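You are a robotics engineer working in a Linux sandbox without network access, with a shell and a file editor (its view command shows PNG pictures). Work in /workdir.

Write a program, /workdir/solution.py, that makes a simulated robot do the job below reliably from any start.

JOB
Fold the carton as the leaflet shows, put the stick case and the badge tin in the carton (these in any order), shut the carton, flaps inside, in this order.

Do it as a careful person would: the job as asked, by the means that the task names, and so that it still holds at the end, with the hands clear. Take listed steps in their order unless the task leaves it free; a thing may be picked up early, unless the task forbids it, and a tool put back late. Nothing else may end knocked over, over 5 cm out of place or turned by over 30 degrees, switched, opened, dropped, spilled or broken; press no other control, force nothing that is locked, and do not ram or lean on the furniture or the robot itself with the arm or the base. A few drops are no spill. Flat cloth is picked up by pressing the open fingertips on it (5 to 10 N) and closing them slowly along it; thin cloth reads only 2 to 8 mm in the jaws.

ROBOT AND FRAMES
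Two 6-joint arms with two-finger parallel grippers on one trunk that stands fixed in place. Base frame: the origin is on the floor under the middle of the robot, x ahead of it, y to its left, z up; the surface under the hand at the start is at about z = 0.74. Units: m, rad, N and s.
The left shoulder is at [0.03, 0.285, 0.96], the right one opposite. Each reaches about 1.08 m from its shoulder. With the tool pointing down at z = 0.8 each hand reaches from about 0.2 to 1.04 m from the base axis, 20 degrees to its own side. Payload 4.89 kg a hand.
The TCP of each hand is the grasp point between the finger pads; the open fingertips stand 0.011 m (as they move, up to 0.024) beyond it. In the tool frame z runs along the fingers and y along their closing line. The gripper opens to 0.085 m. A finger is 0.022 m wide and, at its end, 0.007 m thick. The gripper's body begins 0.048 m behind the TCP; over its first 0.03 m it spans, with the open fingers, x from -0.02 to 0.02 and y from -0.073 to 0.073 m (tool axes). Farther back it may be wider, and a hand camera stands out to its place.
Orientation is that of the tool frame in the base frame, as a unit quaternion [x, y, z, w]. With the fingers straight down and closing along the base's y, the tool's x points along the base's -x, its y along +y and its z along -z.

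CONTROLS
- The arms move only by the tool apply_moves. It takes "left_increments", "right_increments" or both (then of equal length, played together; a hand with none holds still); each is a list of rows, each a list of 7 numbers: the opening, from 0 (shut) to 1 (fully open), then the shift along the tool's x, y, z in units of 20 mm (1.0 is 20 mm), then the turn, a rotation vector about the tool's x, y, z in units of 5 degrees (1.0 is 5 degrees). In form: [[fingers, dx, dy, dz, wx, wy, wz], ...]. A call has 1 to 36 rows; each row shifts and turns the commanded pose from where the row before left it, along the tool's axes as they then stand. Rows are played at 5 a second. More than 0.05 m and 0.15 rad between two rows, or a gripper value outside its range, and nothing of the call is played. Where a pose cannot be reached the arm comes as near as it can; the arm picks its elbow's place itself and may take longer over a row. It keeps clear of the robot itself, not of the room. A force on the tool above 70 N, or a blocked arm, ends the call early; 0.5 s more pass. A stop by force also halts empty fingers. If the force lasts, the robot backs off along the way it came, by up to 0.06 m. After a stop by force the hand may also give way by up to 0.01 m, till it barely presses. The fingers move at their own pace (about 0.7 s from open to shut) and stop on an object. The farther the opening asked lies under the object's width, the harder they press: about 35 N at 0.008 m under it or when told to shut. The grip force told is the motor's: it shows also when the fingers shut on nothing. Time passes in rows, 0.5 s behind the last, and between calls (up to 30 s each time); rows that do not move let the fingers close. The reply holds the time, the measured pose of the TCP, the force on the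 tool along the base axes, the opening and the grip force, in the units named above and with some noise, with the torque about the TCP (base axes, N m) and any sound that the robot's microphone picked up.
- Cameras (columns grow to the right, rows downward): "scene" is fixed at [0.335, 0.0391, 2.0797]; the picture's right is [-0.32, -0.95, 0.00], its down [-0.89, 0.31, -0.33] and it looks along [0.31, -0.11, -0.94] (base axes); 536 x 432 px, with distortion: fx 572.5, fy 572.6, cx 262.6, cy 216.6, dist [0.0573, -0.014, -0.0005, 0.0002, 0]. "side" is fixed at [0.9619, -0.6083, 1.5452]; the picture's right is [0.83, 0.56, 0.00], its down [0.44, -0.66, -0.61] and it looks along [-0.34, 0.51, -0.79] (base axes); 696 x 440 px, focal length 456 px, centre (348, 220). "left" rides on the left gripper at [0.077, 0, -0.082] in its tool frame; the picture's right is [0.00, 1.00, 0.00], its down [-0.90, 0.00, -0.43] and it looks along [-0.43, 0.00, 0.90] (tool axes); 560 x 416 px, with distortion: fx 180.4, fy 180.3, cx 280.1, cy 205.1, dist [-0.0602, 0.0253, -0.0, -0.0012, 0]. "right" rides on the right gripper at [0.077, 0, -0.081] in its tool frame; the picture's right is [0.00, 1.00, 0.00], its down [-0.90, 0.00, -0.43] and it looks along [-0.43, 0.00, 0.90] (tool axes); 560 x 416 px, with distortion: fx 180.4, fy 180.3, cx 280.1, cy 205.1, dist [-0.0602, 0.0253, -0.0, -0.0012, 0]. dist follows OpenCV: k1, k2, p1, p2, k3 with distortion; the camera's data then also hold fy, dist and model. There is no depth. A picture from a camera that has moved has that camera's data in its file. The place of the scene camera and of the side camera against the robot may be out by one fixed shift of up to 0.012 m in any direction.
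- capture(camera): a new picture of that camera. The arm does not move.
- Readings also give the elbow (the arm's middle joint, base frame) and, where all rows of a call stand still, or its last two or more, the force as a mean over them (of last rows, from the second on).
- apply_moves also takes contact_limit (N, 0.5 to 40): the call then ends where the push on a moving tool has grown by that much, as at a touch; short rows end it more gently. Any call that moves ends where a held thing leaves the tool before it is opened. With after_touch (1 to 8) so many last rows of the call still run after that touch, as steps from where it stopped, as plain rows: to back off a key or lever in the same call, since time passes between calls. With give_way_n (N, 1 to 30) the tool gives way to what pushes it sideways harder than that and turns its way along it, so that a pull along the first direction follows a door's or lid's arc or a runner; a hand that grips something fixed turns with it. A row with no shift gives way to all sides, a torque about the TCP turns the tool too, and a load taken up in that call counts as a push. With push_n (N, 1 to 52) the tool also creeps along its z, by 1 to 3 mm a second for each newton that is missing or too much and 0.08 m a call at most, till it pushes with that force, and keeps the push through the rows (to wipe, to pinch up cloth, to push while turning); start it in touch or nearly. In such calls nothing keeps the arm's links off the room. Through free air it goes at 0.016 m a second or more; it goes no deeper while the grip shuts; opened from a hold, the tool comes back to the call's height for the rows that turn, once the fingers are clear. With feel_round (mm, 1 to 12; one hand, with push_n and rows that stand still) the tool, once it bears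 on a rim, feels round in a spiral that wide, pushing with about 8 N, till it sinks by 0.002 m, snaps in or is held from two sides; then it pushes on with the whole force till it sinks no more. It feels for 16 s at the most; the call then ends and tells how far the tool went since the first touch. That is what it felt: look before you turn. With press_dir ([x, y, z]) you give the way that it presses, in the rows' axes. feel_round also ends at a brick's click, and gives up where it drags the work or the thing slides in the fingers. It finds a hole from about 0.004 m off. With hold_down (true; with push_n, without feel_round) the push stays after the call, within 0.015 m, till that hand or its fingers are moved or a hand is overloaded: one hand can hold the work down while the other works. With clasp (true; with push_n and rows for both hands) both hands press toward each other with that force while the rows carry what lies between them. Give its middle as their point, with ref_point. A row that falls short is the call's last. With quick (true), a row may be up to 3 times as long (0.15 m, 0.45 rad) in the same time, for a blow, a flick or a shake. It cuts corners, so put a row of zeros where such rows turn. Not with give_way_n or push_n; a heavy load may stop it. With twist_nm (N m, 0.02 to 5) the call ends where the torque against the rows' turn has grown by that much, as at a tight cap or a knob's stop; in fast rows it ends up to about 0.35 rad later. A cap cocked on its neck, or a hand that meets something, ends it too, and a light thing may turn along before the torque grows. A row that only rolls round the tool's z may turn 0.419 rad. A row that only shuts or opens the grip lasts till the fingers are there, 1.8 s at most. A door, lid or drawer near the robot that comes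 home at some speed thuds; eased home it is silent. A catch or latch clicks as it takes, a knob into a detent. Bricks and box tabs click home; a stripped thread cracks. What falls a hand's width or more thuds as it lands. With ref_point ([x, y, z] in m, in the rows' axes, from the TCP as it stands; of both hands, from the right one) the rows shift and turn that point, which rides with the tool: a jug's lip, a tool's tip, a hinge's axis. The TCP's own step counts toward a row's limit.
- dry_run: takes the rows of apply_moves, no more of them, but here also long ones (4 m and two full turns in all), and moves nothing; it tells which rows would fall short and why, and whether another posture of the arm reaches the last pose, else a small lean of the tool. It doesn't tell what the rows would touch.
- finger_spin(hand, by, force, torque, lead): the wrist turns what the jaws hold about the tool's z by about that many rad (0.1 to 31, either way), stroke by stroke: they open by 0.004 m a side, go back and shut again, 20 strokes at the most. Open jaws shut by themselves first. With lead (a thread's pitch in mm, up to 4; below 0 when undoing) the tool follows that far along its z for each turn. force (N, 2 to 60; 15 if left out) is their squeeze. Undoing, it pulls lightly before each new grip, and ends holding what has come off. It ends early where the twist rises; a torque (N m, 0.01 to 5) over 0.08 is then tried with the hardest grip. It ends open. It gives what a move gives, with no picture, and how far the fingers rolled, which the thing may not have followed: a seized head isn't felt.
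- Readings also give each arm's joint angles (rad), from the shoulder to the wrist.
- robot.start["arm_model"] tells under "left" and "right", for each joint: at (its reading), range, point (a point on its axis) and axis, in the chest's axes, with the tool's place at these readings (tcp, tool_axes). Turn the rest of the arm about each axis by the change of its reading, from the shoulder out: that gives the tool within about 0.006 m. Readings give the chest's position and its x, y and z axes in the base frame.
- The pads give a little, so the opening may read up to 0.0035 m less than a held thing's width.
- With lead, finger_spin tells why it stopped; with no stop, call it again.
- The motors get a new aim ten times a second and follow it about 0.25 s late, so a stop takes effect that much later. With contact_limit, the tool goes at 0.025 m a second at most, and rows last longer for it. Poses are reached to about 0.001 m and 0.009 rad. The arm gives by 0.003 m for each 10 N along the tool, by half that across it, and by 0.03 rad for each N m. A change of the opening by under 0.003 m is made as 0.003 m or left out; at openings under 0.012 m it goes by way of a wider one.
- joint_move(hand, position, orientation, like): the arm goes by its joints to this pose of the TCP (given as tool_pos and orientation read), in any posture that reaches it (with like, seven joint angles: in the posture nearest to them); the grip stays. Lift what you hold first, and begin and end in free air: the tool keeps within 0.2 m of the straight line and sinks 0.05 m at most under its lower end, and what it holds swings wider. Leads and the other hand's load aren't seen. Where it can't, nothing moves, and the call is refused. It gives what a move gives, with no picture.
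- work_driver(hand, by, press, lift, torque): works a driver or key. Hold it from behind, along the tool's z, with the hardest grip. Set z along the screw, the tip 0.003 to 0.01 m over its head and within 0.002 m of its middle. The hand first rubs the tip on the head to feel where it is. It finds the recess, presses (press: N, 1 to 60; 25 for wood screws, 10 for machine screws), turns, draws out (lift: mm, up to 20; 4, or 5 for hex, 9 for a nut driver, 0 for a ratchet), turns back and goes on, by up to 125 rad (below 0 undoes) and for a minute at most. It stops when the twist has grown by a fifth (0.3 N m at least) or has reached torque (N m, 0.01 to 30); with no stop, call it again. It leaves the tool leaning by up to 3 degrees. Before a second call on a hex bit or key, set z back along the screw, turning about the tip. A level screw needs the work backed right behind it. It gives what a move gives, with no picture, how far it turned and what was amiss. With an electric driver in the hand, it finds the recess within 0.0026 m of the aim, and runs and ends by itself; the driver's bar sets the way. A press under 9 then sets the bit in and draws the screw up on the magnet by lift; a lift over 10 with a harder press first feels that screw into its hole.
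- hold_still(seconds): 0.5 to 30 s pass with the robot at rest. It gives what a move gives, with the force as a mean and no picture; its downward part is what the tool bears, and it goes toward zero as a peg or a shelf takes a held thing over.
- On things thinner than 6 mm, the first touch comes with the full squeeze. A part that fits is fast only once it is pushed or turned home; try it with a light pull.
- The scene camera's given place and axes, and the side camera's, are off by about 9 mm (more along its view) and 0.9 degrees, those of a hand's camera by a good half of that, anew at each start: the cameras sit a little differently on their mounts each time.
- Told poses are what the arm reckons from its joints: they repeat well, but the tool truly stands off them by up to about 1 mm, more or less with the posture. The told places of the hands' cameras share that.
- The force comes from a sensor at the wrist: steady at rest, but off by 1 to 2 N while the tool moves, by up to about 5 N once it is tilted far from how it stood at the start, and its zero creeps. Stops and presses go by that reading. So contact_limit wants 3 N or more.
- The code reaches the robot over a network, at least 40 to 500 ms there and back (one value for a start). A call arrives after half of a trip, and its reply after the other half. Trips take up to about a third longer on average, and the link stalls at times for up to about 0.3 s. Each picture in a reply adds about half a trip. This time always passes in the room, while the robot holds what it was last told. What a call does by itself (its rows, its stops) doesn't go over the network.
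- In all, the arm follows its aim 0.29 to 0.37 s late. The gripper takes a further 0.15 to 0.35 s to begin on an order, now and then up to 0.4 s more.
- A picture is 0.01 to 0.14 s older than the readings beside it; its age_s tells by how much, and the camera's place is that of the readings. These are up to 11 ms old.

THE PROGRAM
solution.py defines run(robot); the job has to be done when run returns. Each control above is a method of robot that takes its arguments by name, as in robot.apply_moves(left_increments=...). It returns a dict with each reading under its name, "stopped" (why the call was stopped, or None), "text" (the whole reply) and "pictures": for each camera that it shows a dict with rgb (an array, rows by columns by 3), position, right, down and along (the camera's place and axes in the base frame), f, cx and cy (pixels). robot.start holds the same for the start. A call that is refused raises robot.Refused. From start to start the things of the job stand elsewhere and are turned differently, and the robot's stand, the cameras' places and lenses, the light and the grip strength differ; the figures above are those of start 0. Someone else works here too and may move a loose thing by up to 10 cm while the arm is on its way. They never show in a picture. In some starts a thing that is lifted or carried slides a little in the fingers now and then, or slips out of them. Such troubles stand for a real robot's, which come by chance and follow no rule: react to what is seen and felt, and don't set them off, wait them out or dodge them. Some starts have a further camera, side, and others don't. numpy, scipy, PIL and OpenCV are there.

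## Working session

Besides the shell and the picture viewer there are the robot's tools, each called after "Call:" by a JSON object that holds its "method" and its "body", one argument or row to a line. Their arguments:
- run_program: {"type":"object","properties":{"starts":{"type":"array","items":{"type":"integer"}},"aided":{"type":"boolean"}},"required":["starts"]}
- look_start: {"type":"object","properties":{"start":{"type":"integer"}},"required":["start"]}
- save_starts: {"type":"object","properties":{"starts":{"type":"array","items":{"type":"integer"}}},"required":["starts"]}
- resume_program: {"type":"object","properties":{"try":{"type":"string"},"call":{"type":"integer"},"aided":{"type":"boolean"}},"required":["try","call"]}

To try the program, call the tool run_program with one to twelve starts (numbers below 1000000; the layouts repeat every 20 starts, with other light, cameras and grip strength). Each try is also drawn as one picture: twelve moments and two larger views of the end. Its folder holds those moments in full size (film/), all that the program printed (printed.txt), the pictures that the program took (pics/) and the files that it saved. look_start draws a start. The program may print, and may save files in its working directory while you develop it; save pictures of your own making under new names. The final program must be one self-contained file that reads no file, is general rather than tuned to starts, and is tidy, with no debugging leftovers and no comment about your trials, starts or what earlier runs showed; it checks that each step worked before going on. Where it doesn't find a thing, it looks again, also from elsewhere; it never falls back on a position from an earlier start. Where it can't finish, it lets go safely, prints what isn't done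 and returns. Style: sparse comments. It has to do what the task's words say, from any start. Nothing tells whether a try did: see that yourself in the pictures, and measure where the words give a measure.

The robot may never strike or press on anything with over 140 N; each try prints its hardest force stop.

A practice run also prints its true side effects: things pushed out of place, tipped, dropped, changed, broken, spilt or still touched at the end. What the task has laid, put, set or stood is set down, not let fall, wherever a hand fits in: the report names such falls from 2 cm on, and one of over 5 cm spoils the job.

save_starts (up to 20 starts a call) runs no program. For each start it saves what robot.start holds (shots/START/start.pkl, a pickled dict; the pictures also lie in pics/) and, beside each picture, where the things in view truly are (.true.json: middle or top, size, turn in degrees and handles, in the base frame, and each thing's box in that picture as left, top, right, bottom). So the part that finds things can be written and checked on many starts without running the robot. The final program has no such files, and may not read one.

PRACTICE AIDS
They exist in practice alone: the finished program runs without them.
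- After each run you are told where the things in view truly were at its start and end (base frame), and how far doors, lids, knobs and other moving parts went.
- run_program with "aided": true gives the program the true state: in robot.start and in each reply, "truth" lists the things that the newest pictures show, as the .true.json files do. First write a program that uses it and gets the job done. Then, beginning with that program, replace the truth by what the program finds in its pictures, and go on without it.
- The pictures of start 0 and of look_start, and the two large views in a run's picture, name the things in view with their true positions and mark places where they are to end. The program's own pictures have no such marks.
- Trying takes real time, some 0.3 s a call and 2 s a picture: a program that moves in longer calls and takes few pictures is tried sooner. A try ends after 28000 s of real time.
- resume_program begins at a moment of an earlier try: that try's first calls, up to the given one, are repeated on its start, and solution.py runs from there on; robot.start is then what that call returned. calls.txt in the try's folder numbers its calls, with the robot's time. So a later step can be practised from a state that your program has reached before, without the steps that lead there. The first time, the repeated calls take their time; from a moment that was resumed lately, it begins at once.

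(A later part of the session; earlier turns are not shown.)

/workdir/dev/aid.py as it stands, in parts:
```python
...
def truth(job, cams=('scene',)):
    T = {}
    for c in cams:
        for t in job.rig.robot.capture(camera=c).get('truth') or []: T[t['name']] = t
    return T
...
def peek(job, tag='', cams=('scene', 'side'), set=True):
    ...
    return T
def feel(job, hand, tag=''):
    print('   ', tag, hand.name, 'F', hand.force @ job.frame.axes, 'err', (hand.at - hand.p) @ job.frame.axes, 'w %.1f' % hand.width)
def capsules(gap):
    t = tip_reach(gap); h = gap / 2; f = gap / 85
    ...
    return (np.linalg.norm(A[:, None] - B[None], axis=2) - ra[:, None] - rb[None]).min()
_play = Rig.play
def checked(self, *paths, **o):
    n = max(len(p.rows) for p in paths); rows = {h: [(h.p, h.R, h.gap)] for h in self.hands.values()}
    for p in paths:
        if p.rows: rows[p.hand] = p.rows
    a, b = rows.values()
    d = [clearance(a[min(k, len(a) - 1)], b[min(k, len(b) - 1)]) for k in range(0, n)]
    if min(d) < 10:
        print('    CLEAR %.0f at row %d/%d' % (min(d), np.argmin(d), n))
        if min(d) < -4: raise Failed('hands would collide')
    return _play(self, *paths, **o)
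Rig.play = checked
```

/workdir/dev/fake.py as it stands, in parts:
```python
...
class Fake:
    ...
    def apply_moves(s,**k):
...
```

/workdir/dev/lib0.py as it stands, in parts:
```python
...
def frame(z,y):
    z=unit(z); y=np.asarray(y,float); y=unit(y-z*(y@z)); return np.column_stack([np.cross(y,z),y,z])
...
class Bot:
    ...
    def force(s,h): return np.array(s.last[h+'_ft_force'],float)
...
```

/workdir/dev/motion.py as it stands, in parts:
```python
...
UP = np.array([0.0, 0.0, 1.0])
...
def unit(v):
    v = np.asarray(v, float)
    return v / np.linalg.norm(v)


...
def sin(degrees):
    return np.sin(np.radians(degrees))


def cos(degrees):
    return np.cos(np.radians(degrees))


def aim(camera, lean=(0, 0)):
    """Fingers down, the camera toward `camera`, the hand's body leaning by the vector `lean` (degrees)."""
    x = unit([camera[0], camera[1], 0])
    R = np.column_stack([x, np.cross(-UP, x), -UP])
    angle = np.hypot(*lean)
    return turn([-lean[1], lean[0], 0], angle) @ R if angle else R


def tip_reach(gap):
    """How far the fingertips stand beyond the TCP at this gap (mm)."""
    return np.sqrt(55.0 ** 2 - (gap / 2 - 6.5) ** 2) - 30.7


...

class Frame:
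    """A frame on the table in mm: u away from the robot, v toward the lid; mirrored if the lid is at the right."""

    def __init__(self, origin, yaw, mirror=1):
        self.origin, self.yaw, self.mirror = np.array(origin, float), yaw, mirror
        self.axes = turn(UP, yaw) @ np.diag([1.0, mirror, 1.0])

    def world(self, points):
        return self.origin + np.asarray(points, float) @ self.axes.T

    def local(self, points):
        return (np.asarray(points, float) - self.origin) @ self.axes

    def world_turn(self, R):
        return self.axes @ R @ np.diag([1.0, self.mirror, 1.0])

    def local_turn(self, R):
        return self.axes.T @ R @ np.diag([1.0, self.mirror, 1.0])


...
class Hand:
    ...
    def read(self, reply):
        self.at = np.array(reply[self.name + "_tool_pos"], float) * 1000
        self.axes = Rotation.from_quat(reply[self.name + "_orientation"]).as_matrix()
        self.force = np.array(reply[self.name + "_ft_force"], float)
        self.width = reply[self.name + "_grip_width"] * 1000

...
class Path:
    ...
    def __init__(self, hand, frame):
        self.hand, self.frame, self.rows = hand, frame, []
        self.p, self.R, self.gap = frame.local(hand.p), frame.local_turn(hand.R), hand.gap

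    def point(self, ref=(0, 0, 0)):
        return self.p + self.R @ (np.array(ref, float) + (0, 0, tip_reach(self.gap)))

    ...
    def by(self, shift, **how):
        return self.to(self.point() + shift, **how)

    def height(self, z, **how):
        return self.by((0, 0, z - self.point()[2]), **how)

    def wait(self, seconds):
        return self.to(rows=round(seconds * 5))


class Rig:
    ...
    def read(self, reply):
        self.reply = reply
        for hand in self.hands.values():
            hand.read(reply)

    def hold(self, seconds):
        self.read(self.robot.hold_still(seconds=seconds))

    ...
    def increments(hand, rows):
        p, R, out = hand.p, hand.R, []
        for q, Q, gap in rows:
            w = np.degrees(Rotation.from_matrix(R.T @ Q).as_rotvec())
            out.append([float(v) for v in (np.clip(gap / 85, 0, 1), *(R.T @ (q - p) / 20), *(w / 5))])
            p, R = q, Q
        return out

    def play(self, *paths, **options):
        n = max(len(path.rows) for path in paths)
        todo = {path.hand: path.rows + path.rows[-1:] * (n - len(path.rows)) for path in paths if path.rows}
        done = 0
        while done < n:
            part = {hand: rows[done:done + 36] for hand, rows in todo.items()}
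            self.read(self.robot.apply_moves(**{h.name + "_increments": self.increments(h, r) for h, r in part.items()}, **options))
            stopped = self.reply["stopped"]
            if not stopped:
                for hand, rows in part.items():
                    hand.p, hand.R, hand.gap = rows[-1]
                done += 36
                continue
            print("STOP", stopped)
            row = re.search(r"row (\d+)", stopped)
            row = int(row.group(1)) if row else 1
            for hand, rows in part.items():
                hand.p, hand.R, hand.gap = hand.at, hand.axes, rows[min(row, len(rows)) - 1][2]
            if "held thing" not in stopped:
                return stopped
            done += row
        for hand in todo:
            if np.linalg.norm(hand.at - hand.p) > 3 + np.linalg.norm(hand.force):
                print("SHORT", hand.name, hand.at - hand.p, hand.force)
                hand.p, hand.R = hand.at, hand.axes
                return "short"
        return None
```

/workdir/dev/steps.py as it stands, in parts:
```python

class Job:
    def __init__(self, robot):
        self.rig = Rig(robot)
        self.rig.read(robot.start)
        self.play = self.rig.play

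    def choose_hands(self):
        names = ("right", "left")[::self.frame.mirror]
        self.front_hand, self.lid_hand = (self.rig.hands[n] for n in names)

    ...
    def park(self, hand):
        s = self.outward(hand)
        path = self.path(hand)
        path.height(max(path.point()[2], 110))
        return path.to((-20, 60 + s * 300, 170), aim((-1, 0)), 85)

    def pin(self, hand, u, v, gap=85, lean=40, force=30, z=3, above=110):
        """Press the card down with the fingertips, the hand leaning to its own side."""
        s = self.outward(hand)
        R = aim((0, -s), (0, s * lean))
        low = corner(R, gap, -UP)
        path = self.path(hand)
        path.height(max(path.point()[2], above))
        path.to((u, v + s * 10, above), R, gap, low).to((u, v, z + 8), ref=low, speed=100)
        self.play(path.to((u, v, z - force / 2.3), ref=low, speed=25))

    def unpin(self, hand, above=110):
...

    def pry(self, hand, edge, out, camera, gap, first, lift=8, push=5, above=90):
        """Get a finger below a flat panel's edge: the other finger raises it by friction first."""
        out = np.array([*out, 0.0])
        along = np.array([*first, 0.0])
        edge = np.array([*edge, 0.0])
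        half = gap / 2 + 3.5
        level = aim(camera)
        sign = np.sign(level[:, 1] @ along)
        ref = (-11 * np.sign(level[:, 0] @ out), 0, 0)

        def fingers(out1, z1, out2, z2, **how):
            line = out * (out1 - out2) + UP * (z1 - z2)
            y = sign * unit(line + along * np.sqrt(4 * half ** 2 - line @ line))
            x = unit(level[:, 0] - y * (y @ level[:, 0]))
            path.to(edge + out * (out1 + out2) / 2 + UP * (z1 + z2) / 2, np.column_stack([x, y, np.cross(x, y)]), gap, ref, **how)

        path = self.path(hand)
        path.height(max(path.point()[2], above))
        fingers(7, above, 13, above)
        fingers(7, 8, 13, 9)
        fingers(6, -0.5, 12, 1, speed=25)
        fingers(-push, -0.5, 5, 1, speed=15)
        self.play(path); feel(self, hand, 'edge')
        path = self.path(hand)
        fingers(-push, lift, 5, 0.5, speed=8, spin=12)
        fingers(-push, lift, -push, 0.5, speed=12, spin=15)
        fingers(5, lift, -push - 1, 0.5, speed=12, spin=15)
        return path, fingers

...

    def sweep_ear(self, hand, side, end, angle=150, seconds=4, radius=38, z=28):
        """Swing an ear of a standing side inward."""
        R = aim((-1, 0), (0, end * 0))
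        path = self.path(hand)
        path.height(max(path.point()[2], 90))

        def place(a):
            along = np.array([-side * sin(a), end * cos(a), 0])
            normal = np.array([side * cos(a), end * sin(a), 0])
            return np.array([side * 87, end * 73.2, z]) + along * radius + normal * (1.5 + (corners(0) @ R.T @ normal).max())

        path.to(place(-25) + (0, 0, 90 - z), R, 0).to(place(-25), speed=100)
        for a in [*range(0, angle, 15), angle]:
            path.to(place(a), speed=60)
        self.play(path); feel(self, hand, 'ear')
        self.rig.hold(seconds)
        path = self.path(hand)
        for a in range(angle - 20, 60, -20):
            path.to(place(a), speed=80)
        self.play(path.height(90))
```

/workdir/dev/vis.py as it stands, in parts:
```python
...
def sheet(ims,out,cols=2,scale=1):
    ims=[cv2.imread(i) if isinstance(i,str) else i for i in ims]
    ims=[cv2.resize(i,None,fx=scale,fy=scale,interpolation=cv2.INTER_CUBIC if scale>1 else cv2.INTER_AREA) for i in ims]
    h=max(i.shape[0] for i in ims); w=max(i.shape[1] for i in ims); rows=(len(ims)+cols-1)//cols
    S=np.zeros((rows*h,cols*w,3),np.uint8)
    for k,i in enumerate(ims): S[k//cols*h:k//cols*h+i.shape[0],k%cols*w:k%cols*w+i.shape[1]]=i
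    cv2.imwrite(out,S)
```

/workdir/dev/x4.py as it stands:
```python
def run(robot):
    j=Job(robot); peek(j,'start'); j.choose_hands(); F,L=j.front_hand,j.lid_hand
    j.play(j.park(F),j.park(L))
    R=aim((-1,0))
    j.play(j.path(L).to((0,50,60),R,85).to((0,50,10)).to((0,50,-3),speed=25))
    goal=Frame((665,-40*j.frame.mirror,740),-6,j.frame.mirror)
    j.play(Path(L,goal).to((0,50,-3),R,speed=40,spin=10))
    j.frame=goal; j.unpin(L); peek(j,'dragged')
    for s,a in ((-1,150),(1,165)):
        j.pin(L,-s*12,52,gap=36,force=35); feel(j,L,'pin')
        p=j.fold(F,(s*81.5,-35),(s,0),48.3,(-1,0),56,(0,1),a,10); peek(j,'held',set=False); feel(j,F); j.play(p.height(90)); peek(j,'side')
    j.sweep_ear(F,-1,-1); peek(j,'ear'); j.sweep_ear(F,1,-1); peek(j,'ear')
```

```bash
cd /workdir && python3 - <<'E'
s=open('dev/steps.py').read()
a=s.index('    def pry(self'); b=s.index('    def sweep_ear')
s=s[:a]+'''    def pry(self, hand, edge, out, camera, gap, first, lift=5, push=5, above=90):
        """Get a finger beside a flat panel's edge and below it: the other finger raises it by friction first."""
        pair = Pair(self.path(hand), edge, out, camera, gap, first)
        pair.path.height(max(pair.path.point()[2], above))
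        self.play(pair.to(9, above).to(9, 6))
        self.play(pair.to(9, -4, speed=12), contact_limit=4); feel(self, hand, 'table')
        pair.edge[2] = pair.tip(0)[1]
        self.play(pair.to(9, 0.5, 17, 0.5, speed=25))
        self.play(pair.to(-8, 0.5, 0, 0.5, speed=12), contact_limit=4); feel(self, hand, 'edge')
        print('    touch', pair.edge[2].round(1), pair.tip(1))
        pair.edge += pair.out * pair.tip(1)[0]
        self.play(pair.to(-push, 0, 4, 0.5, speed=15).to(-push, lift, 4, 0.5, speed=8)); feel(self, hand, 'lift')
        self.play(pair.to(-push, lift, -push, 0, speed=12).to(4, lift, -push, 0, speed=12).to(4, 10, -push - 1, 10, speed=12)); feel(self, hand, 'lift2')
        return pair

    def fold(self, hand, hinge, out, length, camera, gap, first, angle, seconds, reach=None, **k):
        pair = self.pry(hand, np.add(hinge, np.multiply(out, length)), out, camera, gap, first, **k)
        for a, behind in ((30, 6), (40, 0), (50, 0)):
            x = length * (cos(a) - 1) - 4
            pair.to(x + behind, length * sin(a) - 6, x, length * sin(a) - 6, speed=25)
        r = reach or length - 12
        for a in [*range(65, angle, 12), angle]:
            x = r * cos(a) + 1.5 * sin(a) - length if a > 90 else length * (cos(a) - 1) + 1.5
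            pair.to(x, 1.5 + r * sin(a) - 1.5 * cos(a) if a > 90 else r, speed=35)
        self.play(pair); feel(self, hand, 'fold')
        self.rig.hold(seconds)
        for a in [*range(angle - 15, 90, -15)]:
            pair.to(r * cos(a) - length + 2, 3 + r * sin(a), speed=50)
        return pair.to(25 - length, r, speed=50).path

'''+s[b:]
s=s.replace('class Job:','''class Pair:
    """Two open fingers side by side at a panel's edge; each is placed by its distance from the edge and its height."""

    def __init__(self, path, edge, out, camera, gap, first):
        self.path, self.hand, self.gap, self.half = path, path.hand, gap, gap / 2 + 3.5
        self.edge, self.out, self.along = (np.array([*v, 0.0]) for v in (edge, out, first))
        self.level = aim(camera)
        self.sign = np.sign(self.level[:, 1] @ self.along)
        self.ref = np.array([-11 * np.sign(self.level[:, 0] @ self.out), 0, 0])

    def to(self, out1, z1, out2=None, z2=None, **how):
        if out2 is None:
            out2, z2 = out1, z1
        line = self.out * (out1 - out2) + UP * (z1 - z2)
        y = self.sign * unit(line + self.along * np.sqrt(4 * self.half ** 2 - line @ line))
        x = unit(self.level[:, 0] - y * (y @ self.level[:, 0]))
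        middle = self.edge + self.out * (out1 + out2) / 2 + UP * (z1 + z2) / 2
        self.path.to(middle, np.column_stack([x, y, np.cross(x, y)]), self.gap, self.ref, **how)
        return self

    def tip(self, finger):
        """Measured distance and height of the first finger (1), the second (-1) or their middle (0)."""
        place = self.ref + (0, finger * self.sign * self.half, tip_reach(self.gap))
        offset = self.path.frame.local(self.hand.at + self.hand.axes @ place) - self.edge
        return np.array([offset @ self.out, offset[2]])


class Job:''')
s=s.replace("place(-25) + (0, 0, 90 - z), R, 0).to(place(-25), speed=100)","place(-40) + (0, 0, 90 - z), R, 0).to(place(-40), speed=100)").replace("range(0, angle, 15), angle]:\n            path.to(place(a), speed=60)","range(-20, angle, 15), angle]:\n            path.to(place(a), speed=60)")
open('dev/steps.py','w').write(s)
m=open('dev/motion.py').read()
m=m.replace('''    def play(self, *paths, **options):
        n = max''','''    def play(self, *paths, **options):
        """Run the paths together; they are empty afterwards and go on from where the hands are."""
        paths = [getattr(path, "path", path) for path in paths]
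        stopped = self.send(paths, options)
        for path in paths:
            path.restart()
        return stopped

    def send(self, paths, options):
        n = max''')
m=m.replace('''        self.hand, self.frame, self.rows = hand, frame, []
        self.p, self.R, self.gap = frame.local(hand.p), frame.local_turn(hand.R), hand.gap
''','''        self.hand, self.frame = hand, frame
        self.restart()

    def restart(self):
        self.rows = []
        self.p, self.R, self.gap = self.frame.local(self.hand.p), self.frame.local_turn(self.hand.R), self.hand.gap
''')
m=m.replace('print("STOP", stopped)','if "contact" not in stopped: print("STOP", stopped[:70])')
open('dev/motion.py','w').write(m)
a=open('dev/aid.py').read()
a=a.replace('_play = Rig.play','_play = Rig.send').replace('def checked(self, *paths, **o):','def checked(self, paths, o):').replace('return _play(self, *paths, **o)\nRig.play = checked','return _play(self, paths, o)\nRig.send = checked')
a=a.replace("""def feel(job, hand, tag=''):
    print('   ', tag, hand.name, 'F', hand.force @ job.frame.axes, 'err', (hand.at - hand.p) @ job.frame.axes, 'w %.1f' % hand.width)""","""def feel(job, hand, tag=''):
    o = [h for h in job.rig.hands.values() if h is not hand][0]
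    print('   ', tag, hand.name[0], 'F', hand.force @ job.frame.axes, 'err', (hand.at - hand.p) @ job.frame.axes, 'w %.1f' % hand.width, 'other %.0f' % o.force[2])""")
open('dev/aid.py','w').write(a)
E
sed -i 's/for s,a in ((-1,150),(1,165))/for s,a in ((-1,150),(1,150))/' dev/x4.py
./mk x4.py && python3 dev/fake.py 3
```

```text
[start] t=0  | at [708.2  62.7] 8.0 tilt 0
[dragged] no carton 
    touch -4.0 [-8.   0.5]
[held] no carton 
[side] no carton 
    CLEAR 9 at row 3/13
    touch -4.0 [-8.   0.5]
[held] no carton 
[side] no carton 
[ear] no carton 
[ear] no carton 
calls 26 t 109.6
```

Call:
{"method": "run_program", "body": {
  "starts": [3],
  "aided": true
}}

```text
start 3: the program crashed; ended at 11 s after 7 calls; force stops 0; side effects: none; picture: runs/018_start3/film.png
truly, at the start (base frame, m): carton middle [0.708, 0.063, 0.741], turned 8.0 degrees; stick case middle [0.636, -0.277, 0.748], turned -82.0 degrees; carton inside top [0.708, 0.064, 0.743], turned 8.0 degrees; badge tin middle [0.768, 0.457, 0.748], turned -68.0 degrees; carton lid flap middle [0.668, 0.347, 0.741], turned to 0.0 degrees (shut 90.0, open 0.0); carton lid middle [0.681, 0.257, 0.741], turned to 0.0 degrees (shut 90.0, open 0.0); carton left lid wing middle [0.586, 0.247, 0.741], turned to 0.0 degrees (shut 90.0, open 0.0); carton right lid wing middle [0.775, 0.273, 0.741], turned to 0.0 degrees (shut 90.0, open 0.0); carton inner wall middle [0.729, -0.091, 0.741], turned to 0.0 degrees (shut 90.0, open 0.0); carton left front ear middle [0.618, -0.053, 0.741], turned to -0.0 degrees (shut 90.0, open 0.0); carton wall top middle [0.726, -0.064, 0.741], turned to -0.0 degrees (shut 90.0, open 0.0); carton front wall middle [0.722, -0.037, 0.741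], turned to -0.0 degrees (shut 90.0, open 0.0); carton back wall middle [0.694, 0.162, 0.741], turned to -0.0 degrees (shut 90.0, open 0.0); carton left back ear middle [0.59, 0.147, 0.741], turned to 0.0 degrees (shut 90.0, open 0.0); carton right back ear middle [0.799, 0.176, 0.741], turned to 0.0 degrees (shut 90.0, open 0.0); carton right front ear middle [0.827, -0.024, 0.741], turned to -0.0 degrees (shut 90.0, open 0.0)
truly, at the end (base frame, m): carton middle [0.684, -0.007, 0.742], turned 1.0 degrees; stick case middle [0.636, -0.277, 0.748], turned -82.0 degrees; carton inside top [0.684, -0.005, 0.743], turned 1.0 degrees; badge tin middle [0.768, 0.457, 0.748], turned -68.0 degrees; carton back wall middle [0.682, 0.094, 0.742], turned to -0.0 degrees (shut 90.0, open 0.0); carton left side middle [0.578, -0.009, 0.742], turned to 0.2 degrees (shut 90.0, open 0.0); carton front wall middle [0.686, -0.108, 0.742], turned to 0.1 degrees (shut 90.0, open 0.0); carton right side middle [0.79, -0.005, 0.742], turned to 0.2 degrees (shut 90.0, open 0.0); carton left back ear middle [0.576, 0.091, 0.742], turned to 0.2 degrees (shut 90.0, open 0.0); carton right back ear middle [0.787, 0.095, 0.742], turned to 0.3 degrees (shut 90.0, open 0.0); carton wall top middle [0.687, -0.135, 0.742], turned to 0.0 degrees (shut 90.0, open 0.0); carton left front ear middle [0.581, -0.112, 0.742], turned to -0.0 degrees (shut 90.0, open 0.0); carton right front ear middle [0.792, -0.107, 0.742], turned to -0.0 degrees (shut 90.0, open 0.0); carton inner wall middle [0.687, -0.162, 0.742], turned to 0.0 degrees (shut 90.0, open 0.0); carton lid middle [0.68, 0.189, 0.741], turned to 0.0 degrees (shut 90.0, open 0.0); carton left lid wing middle [0.584, 0.19, 0.742], turned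 to 0.0 degrees (shut 90.0, open 0.0)
truly, parts that move: carton lid flap turns from 90 (shut) to 0 (open) degrees: 0 at the start, 0 to 0 on the way, 0 at the end; carton lid turns from 90 (shut) to 0 (open) degrees: 0 at the start, -0.1 to 0 on the way, 0 at the end; carton left lid wing turns from 90 (shut) to 0 (open) degrees: 0 at the start, 0 to 0 on the way, 0 at the end; carton right lid wing turns from 90 (shut) to 0 (open) degrees: 0 at the start, 0 to 0 on the way, 0 at the end; carton inner wall turns from 90 (shut) to 0 (open) degrees: 0 at the start, 0 to 0 on the way, 0 at the end; carton left front ear turns from 90 (shut) to 0 (open) degrees: -0 at the start, -0 to -0 on the way, -0 at the end; carton wall top turns from 90 (shut) to 0 (open) degrees: -0 at the start, -0 to -0 on the way, 0 at the end; carton front wall turns from 90 (shut) to 0 (open) degrees: -0 at the start, -0 to 0.1 on the way, 0.1 at the end
[start] t=0  | at [708.2  62.7] 8.0 tilt 0
STOP stopped in row 4 (left hand): the held thing left the tool; the comman
Traceback (most recent call last):
  File "solution.py", line 381, in run
    j.frame=goal; j.unpin(L); peek(j,'dragged')
                  ~~~~~~~^^^
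  File "solution.py", line 255, in unpin
    self.play(self.path(hand).by((0, 0, 25), speed=50).height(above))
    ~~~~~~~~~^^^^^^^^^^^^^^^^^^^^^^^^^^^^^^^^^^^^^^^^^^^^^^^^^^^^^^^^
  File "solution.py", line 161, in play
    stopped = self.send(paths, options)
  File "solution.py", line 372, in checked
    return _play(self, paths, o)
  File "solution.py", line 172, in send
    self.read(self.robot.apply_moves(**{h.name + "_increments": self.increments(h, r) for h, r in part.items()}, **options))
              ~~~~~~~~~~~~~~~~~~~~~~^^^^^^^^^^^^^^^^^^^^^^^^^^^^^^^^^^^^^^^^^^^^^^^^^^^^^^^^^^^^^^^^^^^^^^^^^^^^^^^^^^^^^^^
Refused: row 1 steps farther than a row can; nothing moved
```

```bash
cd /workdir && python3 - <<'E'
m=open('dev/motion.py').read()
a=m.index('    def send(self')
m=m[:a]+'''    def send(self, paths, options):
        n = max(len(path.rows) for path in paths)
        todo = {path.hand: path.rows + path.rows[-1:] * (n - len(path.rows)) for path in paths if path.rows}
        hands = list(todo)
        while todo[hands[0]]:
            steps = max(strides((hand.p, hand.R), rows[0]) for hand, rows in todo.items())
            for hand, rows in todo.items():
                rows[:1] = [between((hand.p, hand.R, rows[0][2]), rows[0], (k + 1) / steps) for k in range(steps)]
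            self.read(self.robot.apply_moves(**{h.name + "_increments": self.increments(h, r[:36]) for h, r in todo.items()}, **options))
            stopped = self.reply["stopped"]
            row = re.search(r"row (\\d+)", stopped or "row 36")
            row = int(row.group(1)) if row else 1
            for hand, rows in todo.items():
                hand.p, hand.R, hand.gap = rows[min(row, len(rows)) - 1]
                if stopped:
                    hand.p, hand.R = hand.at, hand.axes
                del rows[:row - 1 if stopped else row]
            if stopped and "held thing" not in stopped:
                if "contact" not in stopped: print("STOP", stopped[:70])
                return stopped
        for hand in hands:
            if np.linalg.norm(hand.at - hand.p) > 3 + np.linalg.norm(hand.force):
                print("SHORT", hand.name, hand.at - hand.p, hand.force)
                hand.p, hand.R = hand.at, hand.axes
                return "short"
        return None
'''
m=m.replace('''class Frame:''','''def angle_between(R, Q):
    return np.degrees(Rotation.from_matrix(R.T @ Q).magnitude())


def strides(a, b):
    """How many rows it takes from one pose to another."""
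    return int(max(np.linalg.norm(b[0] - a[0]) / 48, angle_between(a[1], b[1]) / 8.3)) + 1


def between(a, b, share):
    w = Rotation.from_matrix(a[1].T @ b[1]).as_rotvec()
    return a[0] + (b[0] - a[0]) * share, a[1] @ Rotation.from_rotvec(w * share).as_matrix(), a[2] + (b[2] - a[2]) * share


class Frame:''')
open('dev/motion.py','w').write(m)
E
./mk x4.py && python3 dev/fake.py 3 | tail -1
```

```text
calls 26 t 109.6
```

Call:
{"method": "run_program", "body": {
  "starts": [3],
  "aided": true
}}

```text
start 3: the program ran to its end; ended at 113 s after 47 calls; force stops 0; side effects: promo is still touched; picture: runs/019_start3/film.png
truly, at the start (base frame, m): carton middle [0.708, 0.063, 0.741], turned 8.0 degrees; stick case middle [0.636, -0.277, 0.748], turned -82.0 degrees; carton inside top [0.708, 0.064, 0.743], turned 8.0 degrees; badge tin middle [0.768, 0.457, 0.748], turned -68.0 degrees; carton lid flap middle [0.668, 0.347, 0.741], turned to 0.0 degrees (shut 90.0, open 0.0); carton lid middle [0.681, 0.257, 0.741], turned to 0.0 degrees (shut 90.0, open 0.0); carton left lid wing middle [0.586, 0.247, 0.741], turned to 0.0 degrees (shut 90.0, open 0.0); carton right lid wing middle [0.775, 0.273, 0.741], turned to 0.0 degrees (shut 90.0, open 0.0); carton inner wall middle [0.729, -0.091, 0.741], turned to 0.0 degrees (shut 90.0, open 0.0); carton left front ear middle [0.618, -0.053, 0.741], turned to -0.0 degrees (shut 90.0, open 0.0); carton wall top middle [0.726, -0.064, 0.741], turned to -0.0 degrees (shut 90.0, open 0.0); carton front wall middle [0.722, -0.037, 0.741], turned to -0.0 degrees (shut 90.0, open 0.0); carton back wall middle [0.694, 0.162, 0.741], turned to -0.0 degrees (shut 90.0, open 0.0);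 carton left back ear middle [0.59, 0.147, 0.741], turned to 0.0 degrees (shut 90.0, open 0.0); carton right back ear middle [0.799, 0.176, 0.741], turned to 0.0 degrees (shut 90.0, open 0.0); carton right front ear middle [0.827, -0.024, 0.741], turned to -0.0 degrees (shut 90.0, open 0.0)
truly, at the end (base frame, m): carton middle [0.678, -0.004, 0.741], turned 1.0 degrees; stick case middle [0.636, -0.277, 0.748], turned -82.0 degrees; carton inside top [0.678, -0.003, 0.743], turned 1.0 degrees; badge tin middle [0.768, 0.457, 0.748], turned -68.0 degrees; carton back wall middle [0.676, 0.097, 0.741], turned to 0.0 degrees (shut 90.0, open 0.0); carton right back ear middle [0.782, 0.098, 0.742], turned to 0.2 degrees (shut 90.0, open 0.0); carton left back ear middle [0.571, 0.094, 0.742], turned to 0.3 degrees (shut 90.0, open 0.0); carton right side middle [0.784, -0.002, 0.741], turned to 0.0 degrees (shut 90.0, open 0.0); carton right front ear middle [0.786, -0.104, 0.742], turned to 0.0 degrees (shut 90.0, open 0.0); carton left side middle [0.573, -0.007, 0.742], turned to 0.1 degrees (shut 90.0, open 0.0); carton front wall middle [0.681, -0.105, 0.742], turned to 0.1 degrees (shut 90.0, open 0.0); carton wall top middle [0.681, -0.132, 0.742], turned to -0.0 degrees (shut 90.0, open 0.0); carton inner wall middle [0.682, -0.159, 0.742], turned to -0.0 degrees (shut 90.0, open 0.0); carton lid middle [0.674, 0.192, 0.741], turned to -0.0 degrees (shut 90.0, open 0.0); carton right lid wing middle [0.769, 0.197, 0.742], turned to 0.1 degrees (shut 90.0, open 0.0); carton left lid wing middle [0.579, 0.193, 0.742], turned to 0.0 degrees (shut 90.0, open 0.0)
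truly, parts that move: carton lid flap turns from 90 (shut) to 0 (open) degrees: 0 at the start, 0 to 0 on the way, 0 at the end; carton lid turns from 90 (shut) to 0 (open) degrees: 0 at the start, -0.1 to 0 on the way, -0 at the end; carton left lid wing turns from 90 (shut) to 0 (open) degrees: 0 at the start, 0 to 0.1 on the way, 0 at the end; carton right lid wing turns from 90 (shut) to 0 (open) degrees: 0 at the start, 0 to 0.2 on the way, 0.1 at the end; carton inner wall turns from 90 (shut) to 0 (open) degrees: 0 at the start, 0 to 0 on the way, -0 at the end; carton left front ear turns from 90 (shut) to 0 (open) degrees: -0 at the start, -0 to -0 on the way, -0 at the end; carton wall top turns from 90 (shut) to 0 (open) degrees: -0 at the start, -0 to -0 on the way, -0 at the end; carton front wall turns from 90 (shut) to 0 (open) degrees: -0 at the start, -0 to 0.1 on the way, 0.1 at the end
[start] t=0  | at [708.2  62.7] 8.0 tilt 0
[dragged] t=12  | at [685.3  -6.3] 1.8 tilt 0
    pin l F [-5.  -1.  32.9] err [ 0.4 -0.5 13.7] w 37.1 other -0
STOP stopped in row 5 (right hand): the force on the tool changed by as muc
    table r F [-0.7 -0.5  1.4] err [0. 0. 0.] w 56.2 other 5
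STOP stopped in row 8 (right hand): the force on the tool changed by as muc
    edge r F [ 0.   0.  -0.1] err [0. 0. 0.] w 56.2 other 2
    touch -0.0 [-1.8 -0.1]
    lift r F [ 0.   0.  -0.3] err [-0.4  0.2  0.5] w 56.2 other 2
    lift2 r F [ 0.3 -0.  -0.1] err [-0.5  0.1 -0.1] w 56.2 other 2
    fold r F [-0.1  0.1  0.2] err [-0.7 -0.5  0.6] w 56.2 other 2
[held] t=47  | at [691.9  -5.2] 2.9 tilt 0
     r F [-0.1  0.1 -0.3] err [-0.8 -0.5  0.5] w 56.2 other 2
[side] t=50  | at [691.9  -5.2] 2.9 tilt 0
SHORT left [ 1.2  0.3 14.8] [ 0.2 -0.7  2.5]
    pin l F [ 0.2 -0.7  2.5] err [0. 0. 0.] w 35.9 other -0
    CLEAR 6 at row 4/14
STOP stopped in row 5 (right hand): the force on the tool changed by as muc
    table r F [ 0.1 -0.3  0.8] err [0. 0. 0.] w 56.2 other 3
    edge r F [ 0.6 -0.5  1. ] err [-0.2  0.9 -0. ] w 56.2 other 2
    touch 0.2 [-8.1  0.5]
    lift r F [ 0.1 -0.   0.2] err [-0.3  0.9  0.1] w 56.2 other 3
    lift2 r F [-0.1 -0.1 -0.4] err [-0.5  0.8 -0. ] w 56.2 other 2
    fold r F [0.5 0.1 0. ] err [-0.3  0.5 -0.2] w 56.2 other 3
[held] t=83  | at [678.4  -4.3] 1.3 tilt 0
     r F [ 0.6 -0.1  0.2] err [-0.3  0.5 -0.1] w 56.2 other 2
[side] t=86  | at [678.4  -4.3] 1.3 tilt 0
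    ear r F [ 0.5 -0.5  0. ] err [-0.9  0.3 -0.2] w 0.0 other 2
[ear] t=99  | at [678.4  -4.3] 1.3 tilt 0
    ear r F [-0.  -0.6  0. ] err [-1.   0.6  0.3] w 0.0 other 3
[ear] t=113  | at [678.4  -4.3] 1.3 tilt 0
```

```bash
cd /workdir && python3 - <<'E'
m=open('dev/motion.py').read()
a=m.index('    def send(self')
m=m[:a]+'''    def send(self, paths, options):
        n = max(len(path.rows) for path in paths)
        todo = {path.hand: path.rows + path.rows[-1:] * (n - len(path.rows)) for path in paths if path.rows}
        while n:
            steps = max(strides((hand.p, hand.R), rows[0]) for hand, rows in todo.items())
            for hand, rows in todo.items():
                rows[:1] = [between((hand.p, hand.R, rows[0][2]), rows[0], (k + 1) / steps) for k in range(steps)]
            n += steps - 1
            self.read(self.robot.apply_moves(**{h.name + "_increments": self.increments(h, r[:36]) for h, r in todo.items()}, **options))
            stopped = self.reply["stopped"]
            row = re.search(r"row (\\d+)", stopped or "row 36")
            row = min(int(row.group(1)) if row else 1, n)
            for hand in self.hands.values():
                if stopped:
                    todo.setdefault(hand, [(hand.p, hand.R, hand.gap)] * n)
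                    hand.p, hand.R, hand.gap = hand.at, hand.axes, todo[hand][row - 1][2]
                elif hand in todo:
                    hand.p, hand.R, hand.gap = todo[hand][row - 1]
            # A stop also comes when fingers that only pressed on the card leave it.
            if stopped and "held thing" not in stopped:
                print("STOP", stopped[:70])
                return stopped
            row -= bool(stopped)
            n -= row
            todo = {hand: rows[row:] for hand, rows in todo.items()}
        for hand in todo:
            if np.linalg.norm(hand.at - hand.p) > 3 + np.linalg.norm(hand.force):
                print("SHORT", hand.name, hand.at - hand.p, hand.force)
                hand.p, hand.R = hand.at, hand.axes
                return "short"
        return None
'''
open('dev/motion.py','w').write(m)
s=open('dev/steps.py').read()
a=s.index('        self.play(pair.to(9, above)'); b=s.index("        print('    touch'")
s=s[:a]+'''        self.play(pair.to(9, above).to(9, 6).to(9, -2.5, speed=20)); feel(self, hand, 'table')
        pair.edge[2] = pair.tip(0)[1]
        self.play(pair.to(9, 1, 17, 1, speed=25).to(-3, 1, 5, 1, speed=15)); feel(self, hand, 'edge')
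'''+s[b:]
open('dev/steps.py','w').write(s)
E
./mk x4.py && python3 dev/fake.py 3 | tail -1
```

```text
calls 22 t 104.2
```

Call:
{"method": "run_program", "body": {
  "starts": [3],
  "aided": true
}}

```text
start 3: the program ran to its end; ended at 108 s after 43 calls; force stops 0; side effects: promo is still touched; picture: runs/020_start3/film.png
truly, at the start (base frame, m): carton middle [0.708, 0.063, 0.741], turned 8.0 degrees; stick case middle [0.636, -0.277, 0.748], turned -82.0 degrees; carton inside top [0.708, 0.064, 0.743], turned 8.0 degrees; badge tin middle [0.768, 0.457, 0.748], turned -68.0 degrees; carton lid flap middle [0.668, 0.347, 0.741], turned to 0.0 degrees (shut 90.0, open 0.0); carton lid middle [0.681, 0.257, 0.741], turned to 0.0 degrees (shut 90.0, open 0.0); carton left lid wing middle [0.586, 0.247, 0.741], turned to 0.0 degrees (shut 90.0, open 0.0); carton right lid wing middle [0.775, 0.273, 0.741], turned to 0.0 degrees (shut 90.0, open 0.0); carton inner wall middle [0.729, -0.091, 0.741], turned to 0.0 degrees (shut 90.0, open 0.0); carton left front ear middle [0.618, -0.053, 0.741], turned to -0.0 degrees (shut 90.0, open 0.0); carton wall top middle [0.726, -0.064, 0.741], turned to -0.0 degrees (shut 90.0, open 0.0); carton front wall middle [0.722, -0.037, 0.741], turned to -0.0 degrees (shut 90.0, open 0.0); carton back wall middle [0.694, 0.162, 0.741], turned to -0.0 degrees (shut 90.0, open 0.0); carton left back ear middle [0.59, 0.147, 0.741], turned to 0.0 degrees (shut 90.0, open 0.0); carton right back ear middle [0.799, 0.176, 0.741], turned to 0.0 degrees (shut 90.0, open 0.0); carton right front ear middle [0.827, -0.024, 0.741], turned to -0.0 degrees (shut 90.0, open 0.0)
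truly, at the end (base frame, m): carton middle [0.677, 0.023, 0.741], turned 5.0 degrees; stick case middle [0.636, -0.277, 0.748], turned -82.0 degrees; carton inside top [0.677, 0.024, 0.743], turned 5.0 degrees; badge tin middle [0.768, 0.457, 0.748], turned -68.0 degrees; carton back wall middle [0.668, 0.123, 0.742], turned to 0.3 degrees (shut 90.0, open 0.0); carton right side middle [0.761, 0.03, 0.765], turned to 83.6 degrees (shut 90.0, open 0.0); carton right front ear middle [0.744, -0.06, 0.768], turned to 59.4 degrees (shut 90.0, open 0.0); carton right back ear middle [0.752, 0.13, 0.765], turned to -1.4 degrees (shut 90.0, open 0.0); carton left side middle [0.572, 0.013, 0.742], turned to 0.2 degrees (shut 90.0, open 0.0); carton wall top middle [0.689, -0.105, 0.742], turned to 0.9 degrees (shut 90.0, open 0.0); carton inner wall middle [0.692, -0.132, 0.744], turned to 1.1 degrees (shut 90.0, open 0.0); carton left back ear middle [0.563, 0.112, 0.742], turned to 1.3 degrees (shut 90.0, open 0.0); carton front wall middle [0.687, -0.078, 0.742], turned to 0.9 degrees (shut 90.0, open 0.0); carton lid middle [0.659, 0.218, 0.742], turned to -0.3 degrees (shut 90.0, open 0.0); carton left front ear middle [0.582, -0.089, 0.742], turned to 0.2 degrees (shut 90.0, open 0.0); carton right lid wing middle [0.753, 0.23, 0.742], turned to 0.2 degrees (shut 90.0, open 0.0)
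truly, parts that move: carton lid flap turns from 90 (shut) to 0 (open) degrees: 0 at the start, 0 to 0 on the way, 0 at the end; carton lid turns from 90 (shut) to 0 (open) degrees: 0 at the start, -0.4 to 0 on the way, -0.3 at the end; carton left lid wing turns from 90 (shut) to 0 (open) degrees: 0 at the start, 0 to 0 on the way, 0 at the end; carton right lid wing turns from 90 (shut) to 0 (open) degrees: 0 at the start, 0 to 0.2 on the way, 0.2 at the end; carton inner wall turns from 90 (shut) to 0 (open) degrees: 0 at the start, 0 to 1.1 on the way, 1.1 at the end; carton left front ear turns from 90 (shut) to 0 (open) degrees: -0 at the start, -0 to 0.2 on the way, 0.2 at the end; carton wall top turns from 90 (shut) to 0 (open) degrees: -0 at the start, -0 to 1 on the way, 0.9 at the end; carton front wall turns from 90 (shut) to 0 (open) degrees: -0 at the start, -0 to 1 on the way, 0.9 at the end
[start] t=0  | at [708.2  62.7] 8.0 tilt 0
[dragged] t=12  | at [684.6  -6.3] 1.3 tilt 0
    pin l F [-7.   0.5 32. ] err [ 0.9 -0.2 13.7] w 37.1 other 0
    table r F [-1.  -1.   5.7] err [-0.6  0.3  2.2] w 56.9 other 32
    edge r F [-5.9 -0.6  2.6] err [-1.7 -0.4  0.5] w 56.6 other 33
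    touch -0.3 [-1.2  1.4]
    lift r F [-0.3 -0.2  0. ] err [0.4 0.1 0. ] w 56.6 other 32
    lift2 r F [-6.4 -2.2 -2.1] err [-2.1 -1.  -2.1] w 56.9 other 32
    fold r F [ 0.1 -0.   0.3] err [ 0.3 -0.2 -0.1] w 56.6 other 32
[held] t=44  | at [687.8  -6.2] 2.2 tilt 0
     r F [ 0.3 -0.   0.4] err [ 0.2 -0.2 -0.1] w 56.6 other 32
[side] t=47  | at [687.8  -6.2] 2.2 tilt 0
    pin l F [-5.9  0.  33.6] err [ 0.3  0.3 13.6] w 37.1 other -0
    CLEAR 8 at row 4/16
    table r F [-1.1  0.3  3.9] err [-0.6 -0.3  2.3] w 56.9 other 33
    edge r F [ 8.   0.8 -0.1] err [ 1.5 -0.2  1.1] w 56.6 other 34
    touch -0.2 [-1.1  2.1]
    lift r F [ 0.6 -0.3  0.1] err [-0.4  0.5  0.6] w 56.6 other 34
    lift2 r F [11.  -2.1 -1.9] err [ 2.7 -1.9  1. ] w 56.6 other 35
    fold r F [2.5 0.2 9.2] err [ 1.5 -0.6  6.2] w 56.6 other 34
[held] t=78 sr=140 efr=-12 ebr=-12 | at [686.2  -6.8] 1.3 tilt 0
     r F [2.1 0.  8.3] err [ 1.3 -0.6  5.3] w 56.6 other 34
[side] t=80 sr=83 | at [686.2  -6.8] 1.3 tilt 0
    ear r F [ 0.4 -0.5 -0.3] err [-0.7 -0.1  0.6] w 0.0 other 34
[ear] t=94 sr=83 | at [686.6  -6.7] 1.3 tilt 0
    ear r F [ 0.6 -1.7 -0.2] err [-1.2 -0.3  0.7] w 0.0 other 34
[ear] t=108 sr=84 efr=59 | at [677.   22.6] 5.3 tilt 0
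```

```bash
cd /workdir && python3 - <<'E'
s=open('dev/steps.py').read()
s=s.replace('''        self.play(path.to((u, v, z - force / 2.3), ref=low, speed=25))
''','''        self.play(path.to((u, v, z + 2), ref=low, speed=25).wait(0.4))
        idle = hand.force
        self.play(path.to((u - force / 14, v, z - force / 2.3), ref=low, speed=25))
        self.play(path.by(((hand.force - idle) @ self.frame.axes + (*brace, 0)) * (1, 1, 0) / 2.8))
''').replace("force=30, z=3, above=110)","force=30, z=3, above=110, brace=(0, 0))")
s=s.replace("def __init__(self, path, edge, out, camera, gap, first):","def __init__(self, path, edge, out, camera, gap, first, lean=0):").replace("self.level = aim(camera)","self.level = aim(camera, np.multiply(out, lean))")
open('dev/steps.py','w').write(s)
E
cat > dev/x5.py <<'E'
def run(robot):
    j=Job(robot); peek(j,'start'); j.choose_hands(); F,L=j.front_hand,j.lid_hand
    j.play(j.park(F),j.park(L)); peek(j,'parked')
    s=-1
    j.pin(L,-s*12,52,gap=36,force=40,brace=(s*4,0)); feel(j,L,'pin'); peek(j,'pinned')
    for push,lift,speed,lean in ((5,5,8,0),(7,5,25,0),(7,5,25,3),(7,5,25,-5),(7,9,25,0),(4,9,25,0),(7,9,25,-10)):
        pair=Pair(j.path(F),(s*129.8,-35),(s,0),(-1,0),56,(0,1),lean)
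        j.play(pair.to(9,40).to(9,6).to(9,-2.5,speed=20)); z0=pair.edge[2]=pair.tip(0)[1]
        j.play(pair.to(9,-0.5,22,0.5,speed=25).to(-push,-0.5,13-push,0.5,speed=20)); a=(F.force@j.frame.axes,pair.tip(1),np.degrees(Rotation.from_matrix(F.axes@F.R.T).as_rotvec()))
        j.play(pair.to(-push,lift,13-push,0.5,speed=speed)); b=(F.force@j.frame.axes,pair.tip(1))
        def ang():
            T=truth(j,('right',)); return T.get('carton left side',{}).get('now')
        a1=ang(); j.rig.hold(2); a2=ang()
        print((push,lift,speed,lean),'z0 %.1f'%z0,*a,'|',*b,a1,'|',F.force@j.frame.axes,a2)
        j.play(pair.to(9,lift,22,0.5,speed=25).to(9,40)); peek(j,'',('scene',))
E
./mk x5.py && python3 dev/fake.py 3 | tail -1
```

```text
calls 32 t 76.40000000000002
```

Call:
{"method": "run_program", "body": {
  "starts": [3],
  "aided": true
}}

```text
start 3: the program ran to its end; ended at 81 s after 66 calls; force stops 0; side effects: promo is still touched; picture: runs/021_start3/film.png
truly, at the start (base frame, m): carton middle [0.708, 0.063, 0.741], turned 8.0 degrees; stick case middle [0.636, -0.277, 0.748], turned -82.0 degrees; carton inside top [0.708, 0.064, 0.743], turned 8.0 degrees; badge tin middle [0.768, 0.457, 0.748], turned -68.0 degrees; carton lid flap middle [0.668, 0.347, 0.741], turned to 0.0 degrees (shut 90.0, open 0.0); carton lid middle [0.681, 0.257, 0.741], turned to 0.0 degrees (shut 90.0, open 0.0); carton left lid wing middle [0.586, 0.247, 0.741], turned to 0.0 degrees (shut 90.0, open 0.0); carton right lid wing middle [0.775, 0.273, 0.741], turned to 0.0 degrees (shut 90.0, open 0.0); carton inner wall middle [0.729, -0.091, 0.741], turned to 0.0 degrees (shut 90.0, open 0.0); carton left front ear middle [0.618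, -0.053, 0.741], turned to -0.0 degrees (shut 90.0, open 0.0); carton wall top middle [0.726, -0.064, 0.741], turned to -0.0 degrees (shut 90.0, open 0.0); carton front wall middle [0.722, -0.037, 0.741], turned to -0.0 degrees (shut 90.0, open 0.0); carton back wall middle [0.694, 0.162, 0.741], turned to -0.0 degrees (shut 90.0, open 0.0); carton left back ear middle [0.59, 0.147, 0.741], turned to 0.0 degrees (shut 90.0, open 0.0); carton right back ear middle [0.799, 0.176, 0.741], turned to 0.0 degrees (shut 90.0, open 0.0); carton right front ear middle [0.827, -0.024, 0.741], turned to -0.0 degrees (shut 90.0, open 0.0)
truly, at the end (base frame, m): carton middle [0.714, 0.064, 0.741], turned 10.0 degrees; stick case middle [0.636, -0.277, 0.748], turned -82.0 degrees; carton inside top [0.713, 0.066, 0.743], turned 10.0 degrees; badge tin middle [0.768, 0.457, 0.748], turned -68.0 degrees; carton back wall middle [0.696, 0.163, 0.742], turned to 0.3 degrees (shut 90.0, open 0.0); carton left side middle [0.61, 0.046, 0.742], turned to 0.4 degrees (shut 90.0, open 0.0); carton left front ear middle [0.628, -0.055, 0.742], turned to -0.0 degrees (shut 90.0, open 0.0); carton right back ear middle [0.8, 0.182, 0.742], turned to 0.2 degrees (shut 90.0, open 0.0); carton right side middle [0.818, 0.083, 0.742], turned to 0.2 degrees (shut 90.0, open 0.0); carton left back ear middle [0.592, 0.144, 0.742], turned to 0.2 degrees (shut 90.0, open 0.0); carton lid middle [0.679, 0.257, 0.742], turned to -0.3 degrees (shut 90.0, open 0.0); carton front wall middle [0.731, -0.035, 0.742], turned to 0.3 degrees (shut 90.0, open 0.0); carton right lid wing middle [0.772, 0.277, 0.742], turned to -0.0 degrees (shut 90.0, open 0.0); carton left lid wing middle [0.585, 0.244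, 0.742], turned to -0.0 degrees (shut 90.0, open 0.0); carton wall top middle [0.736, -0.062, 0.742], turned to -0.0 degrees (shut 90.0, open 0.0); carton right front ear middle [0.836, -0.018, 0.742], turned to -0.0 degrees (shut 90.0, open 0.0)
truly, parts that move: carton lid flap turns from 90 (shut) to 0 (open) degrees: 0 at the start, 0 to 0 on the way, 0 at the end; carton lid turns from 90 (shut) to 0 (open) degrees: 0 at the start, -0.3 to 0 on the way, -0.3 at the end; carton left lid wing turns from 90 (shut) to 0 (open) degrees: 0 at the start, 0 to 0 on the way, -0 at the end; carton right lid wing turns from 90 (shut) to 0 (open) degrees: 0 at the start, 0 to 0 on the way, -0 at the end; carton inner wall turns from 90 (shut) to 0 (open) degrees: 0 at the start, 0 to 0 on the way, -0 at the end; carton left front ear turns from 90 (shut) to 0 (open) degrees: -0 at the start, -0 to -0 on the way, -0 at the end; carton wall top turns from 90 (shut) to 0 (open) degrees: -0 at the start, -0 to -0 on the way, -0 at the end; carton front wall turns from 90 (shut) to 0 (open) degrees: -0 at the start, -0 to 0.3 on the way, 0.3 at the end
[start] t=0  | at [708.2  62.7] 8.0 tilt 0
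[parked] t=2  | at [708.1  62.6] 8.0 tilt 0
    pin l F [ 3.3 -3.5 34.9] err [ 4.4 -0.6 15.6] w 37.1 other 0
[pinned] t=10  | at [708.1  62.6] 8.0 tilt 0
(5, 5, 8, 0) z0 -0.1 [-9.8  1.   3.5] [-0.6 -0.1] [0.4 0.4 0.8] | [-8.9  0.7  0.7] [-0.5  4.5] 5.3 | [-8.8  0.5  0.8] 5.3
[] t=23  | at [708.1  62.7] 8.0 tilt 0
(7, 5, 25, 0) z0 -0.1 [-16.1   1.6   5.2] [-1.1 -0.4] [0.4 0.7 0.8] | [-13.9   1.8   2.9] [-1.9  4.3] 6.5 | [-12.7   1.    2.4] 6.5
[] t=32  | at [709.4  63.1] 8.5 tilt 0
(7, 5, 25, 3) z0 0.8 [-15.    1.3   3.7] [-1.4 -0.6] [0.2 0.8 0.8] | [-12.4   1.3   1.8] [-2.4  4.1] 5.8 | [-12.    0.8   1.6] 5.8
[] t=42  | at [710.4  63.3] 8.9 tilt 0
(7, 5, 25, -5) z0 -0.2 [-15.9   0.8   4.5] [-1.  -0.1] [0.4 0.7 1.1] | [-14.5   2.3   3.7] [-1.6  3.8] 5.8 | [-13.6   1.3   3.3] 5.8
[] t=51  | at [711.4  63.8] 9.2 tilt 0
(7, 9, 25, 0) z0 -0.0 [-14.9   1.4   4.7] [-1.  -0.5] [0.2 0.7 0.8] | [-11.4   1.5   1.5] [-2.4  8.1] 10.4 | [-11.7   1.5   1.4] 10.7
[] t=61  | at [712.   63.7] 9.5 tilt 0
(4, 9, 25, 0) z0 -0.0 [-10.3   0.6   4. ] [-0.6 -0.2] [0.2 0.4 0.8] | [-7.4  1.8  1.8] [-1.3  8.1] 9.6 | [-7.3  1.6  1.6] 9.6
[] t=71  | at [712.   63.7] 9.6 tilt 0
(7, 9, 25, -10) z0 0.1 [-17.    0.1   2.6] [-1.9 -0.2] [-0.   0.9  0.8] | [-12.6   1.6   1.3] [-3.2  8.2] 10.0 | [-12.5   1.2   0.6] 10.0
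[] t=81  | at [713.6  64.4] 10.1 tilt 0
```

```bash
cd /workdir && ls runs/020_start3/film runs/020_start3/pics | head -60 | tr '\n' ' '; tail -12 runs/020_start3/calls.txt | cut -c1-200
```

```text
runs/020_start3/film: 00_0s.png 01_6s.png 02_12s.png 03_24s.png 04_44s.png 05_47s.png 06_67s.png 07_78s.png 08_87s.png 09_94s.png 10_108s.png 11_108s.png  runs/020_start3/pics: 000_left.json 000_left.png 000_right.json 000_right.png 000_scene.json 000_scene.png 000_side.json 000_side.png 001_scene.json 001_scene.png 002_side.json 002_side.png 009_scene.json 009_scene.png 010_side.json 010_side.png 022_scene.json 022_scene.png 023_side.json 023_side.png 025_scene.json 025_scene.png 026_side.json 026_side.png 039_scene.json 039_scene.png 040_side.json 040_side.png 042_scene.json 042_scene.png 043_side.json 043_side.png 049_scene.json 049_scene.png 050_side.json 050_side.png 056_scene.json 056_scene.png 057_side.json 057_side.png 32 80.6 s capture
33 80.7 s capture
34 87.5 s apply_moves
35 92.0 s hold_still
36 94.3 s apply_moves
37 94.4 s capture
38 94.5 s capture
39 100.7 s apply_moves
40 105.2 s hold_still
41 107.5 s apply_moves
42 107.6 s capture
43 107.7 s capture
```

```bash
cd /workdir && python3 -c "
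import sys; sys.path.insert(0,'dev'); from vis import *
a=[cv2.imread('runs/020_start3/pics/%s_side.png'%n) for n in ('050','057')]
print(a[0].shape)
sheet([x[60:300,230:520] for x in a],'pics/t.png',2,2)"
```

```text
(440, 696, 3)
```

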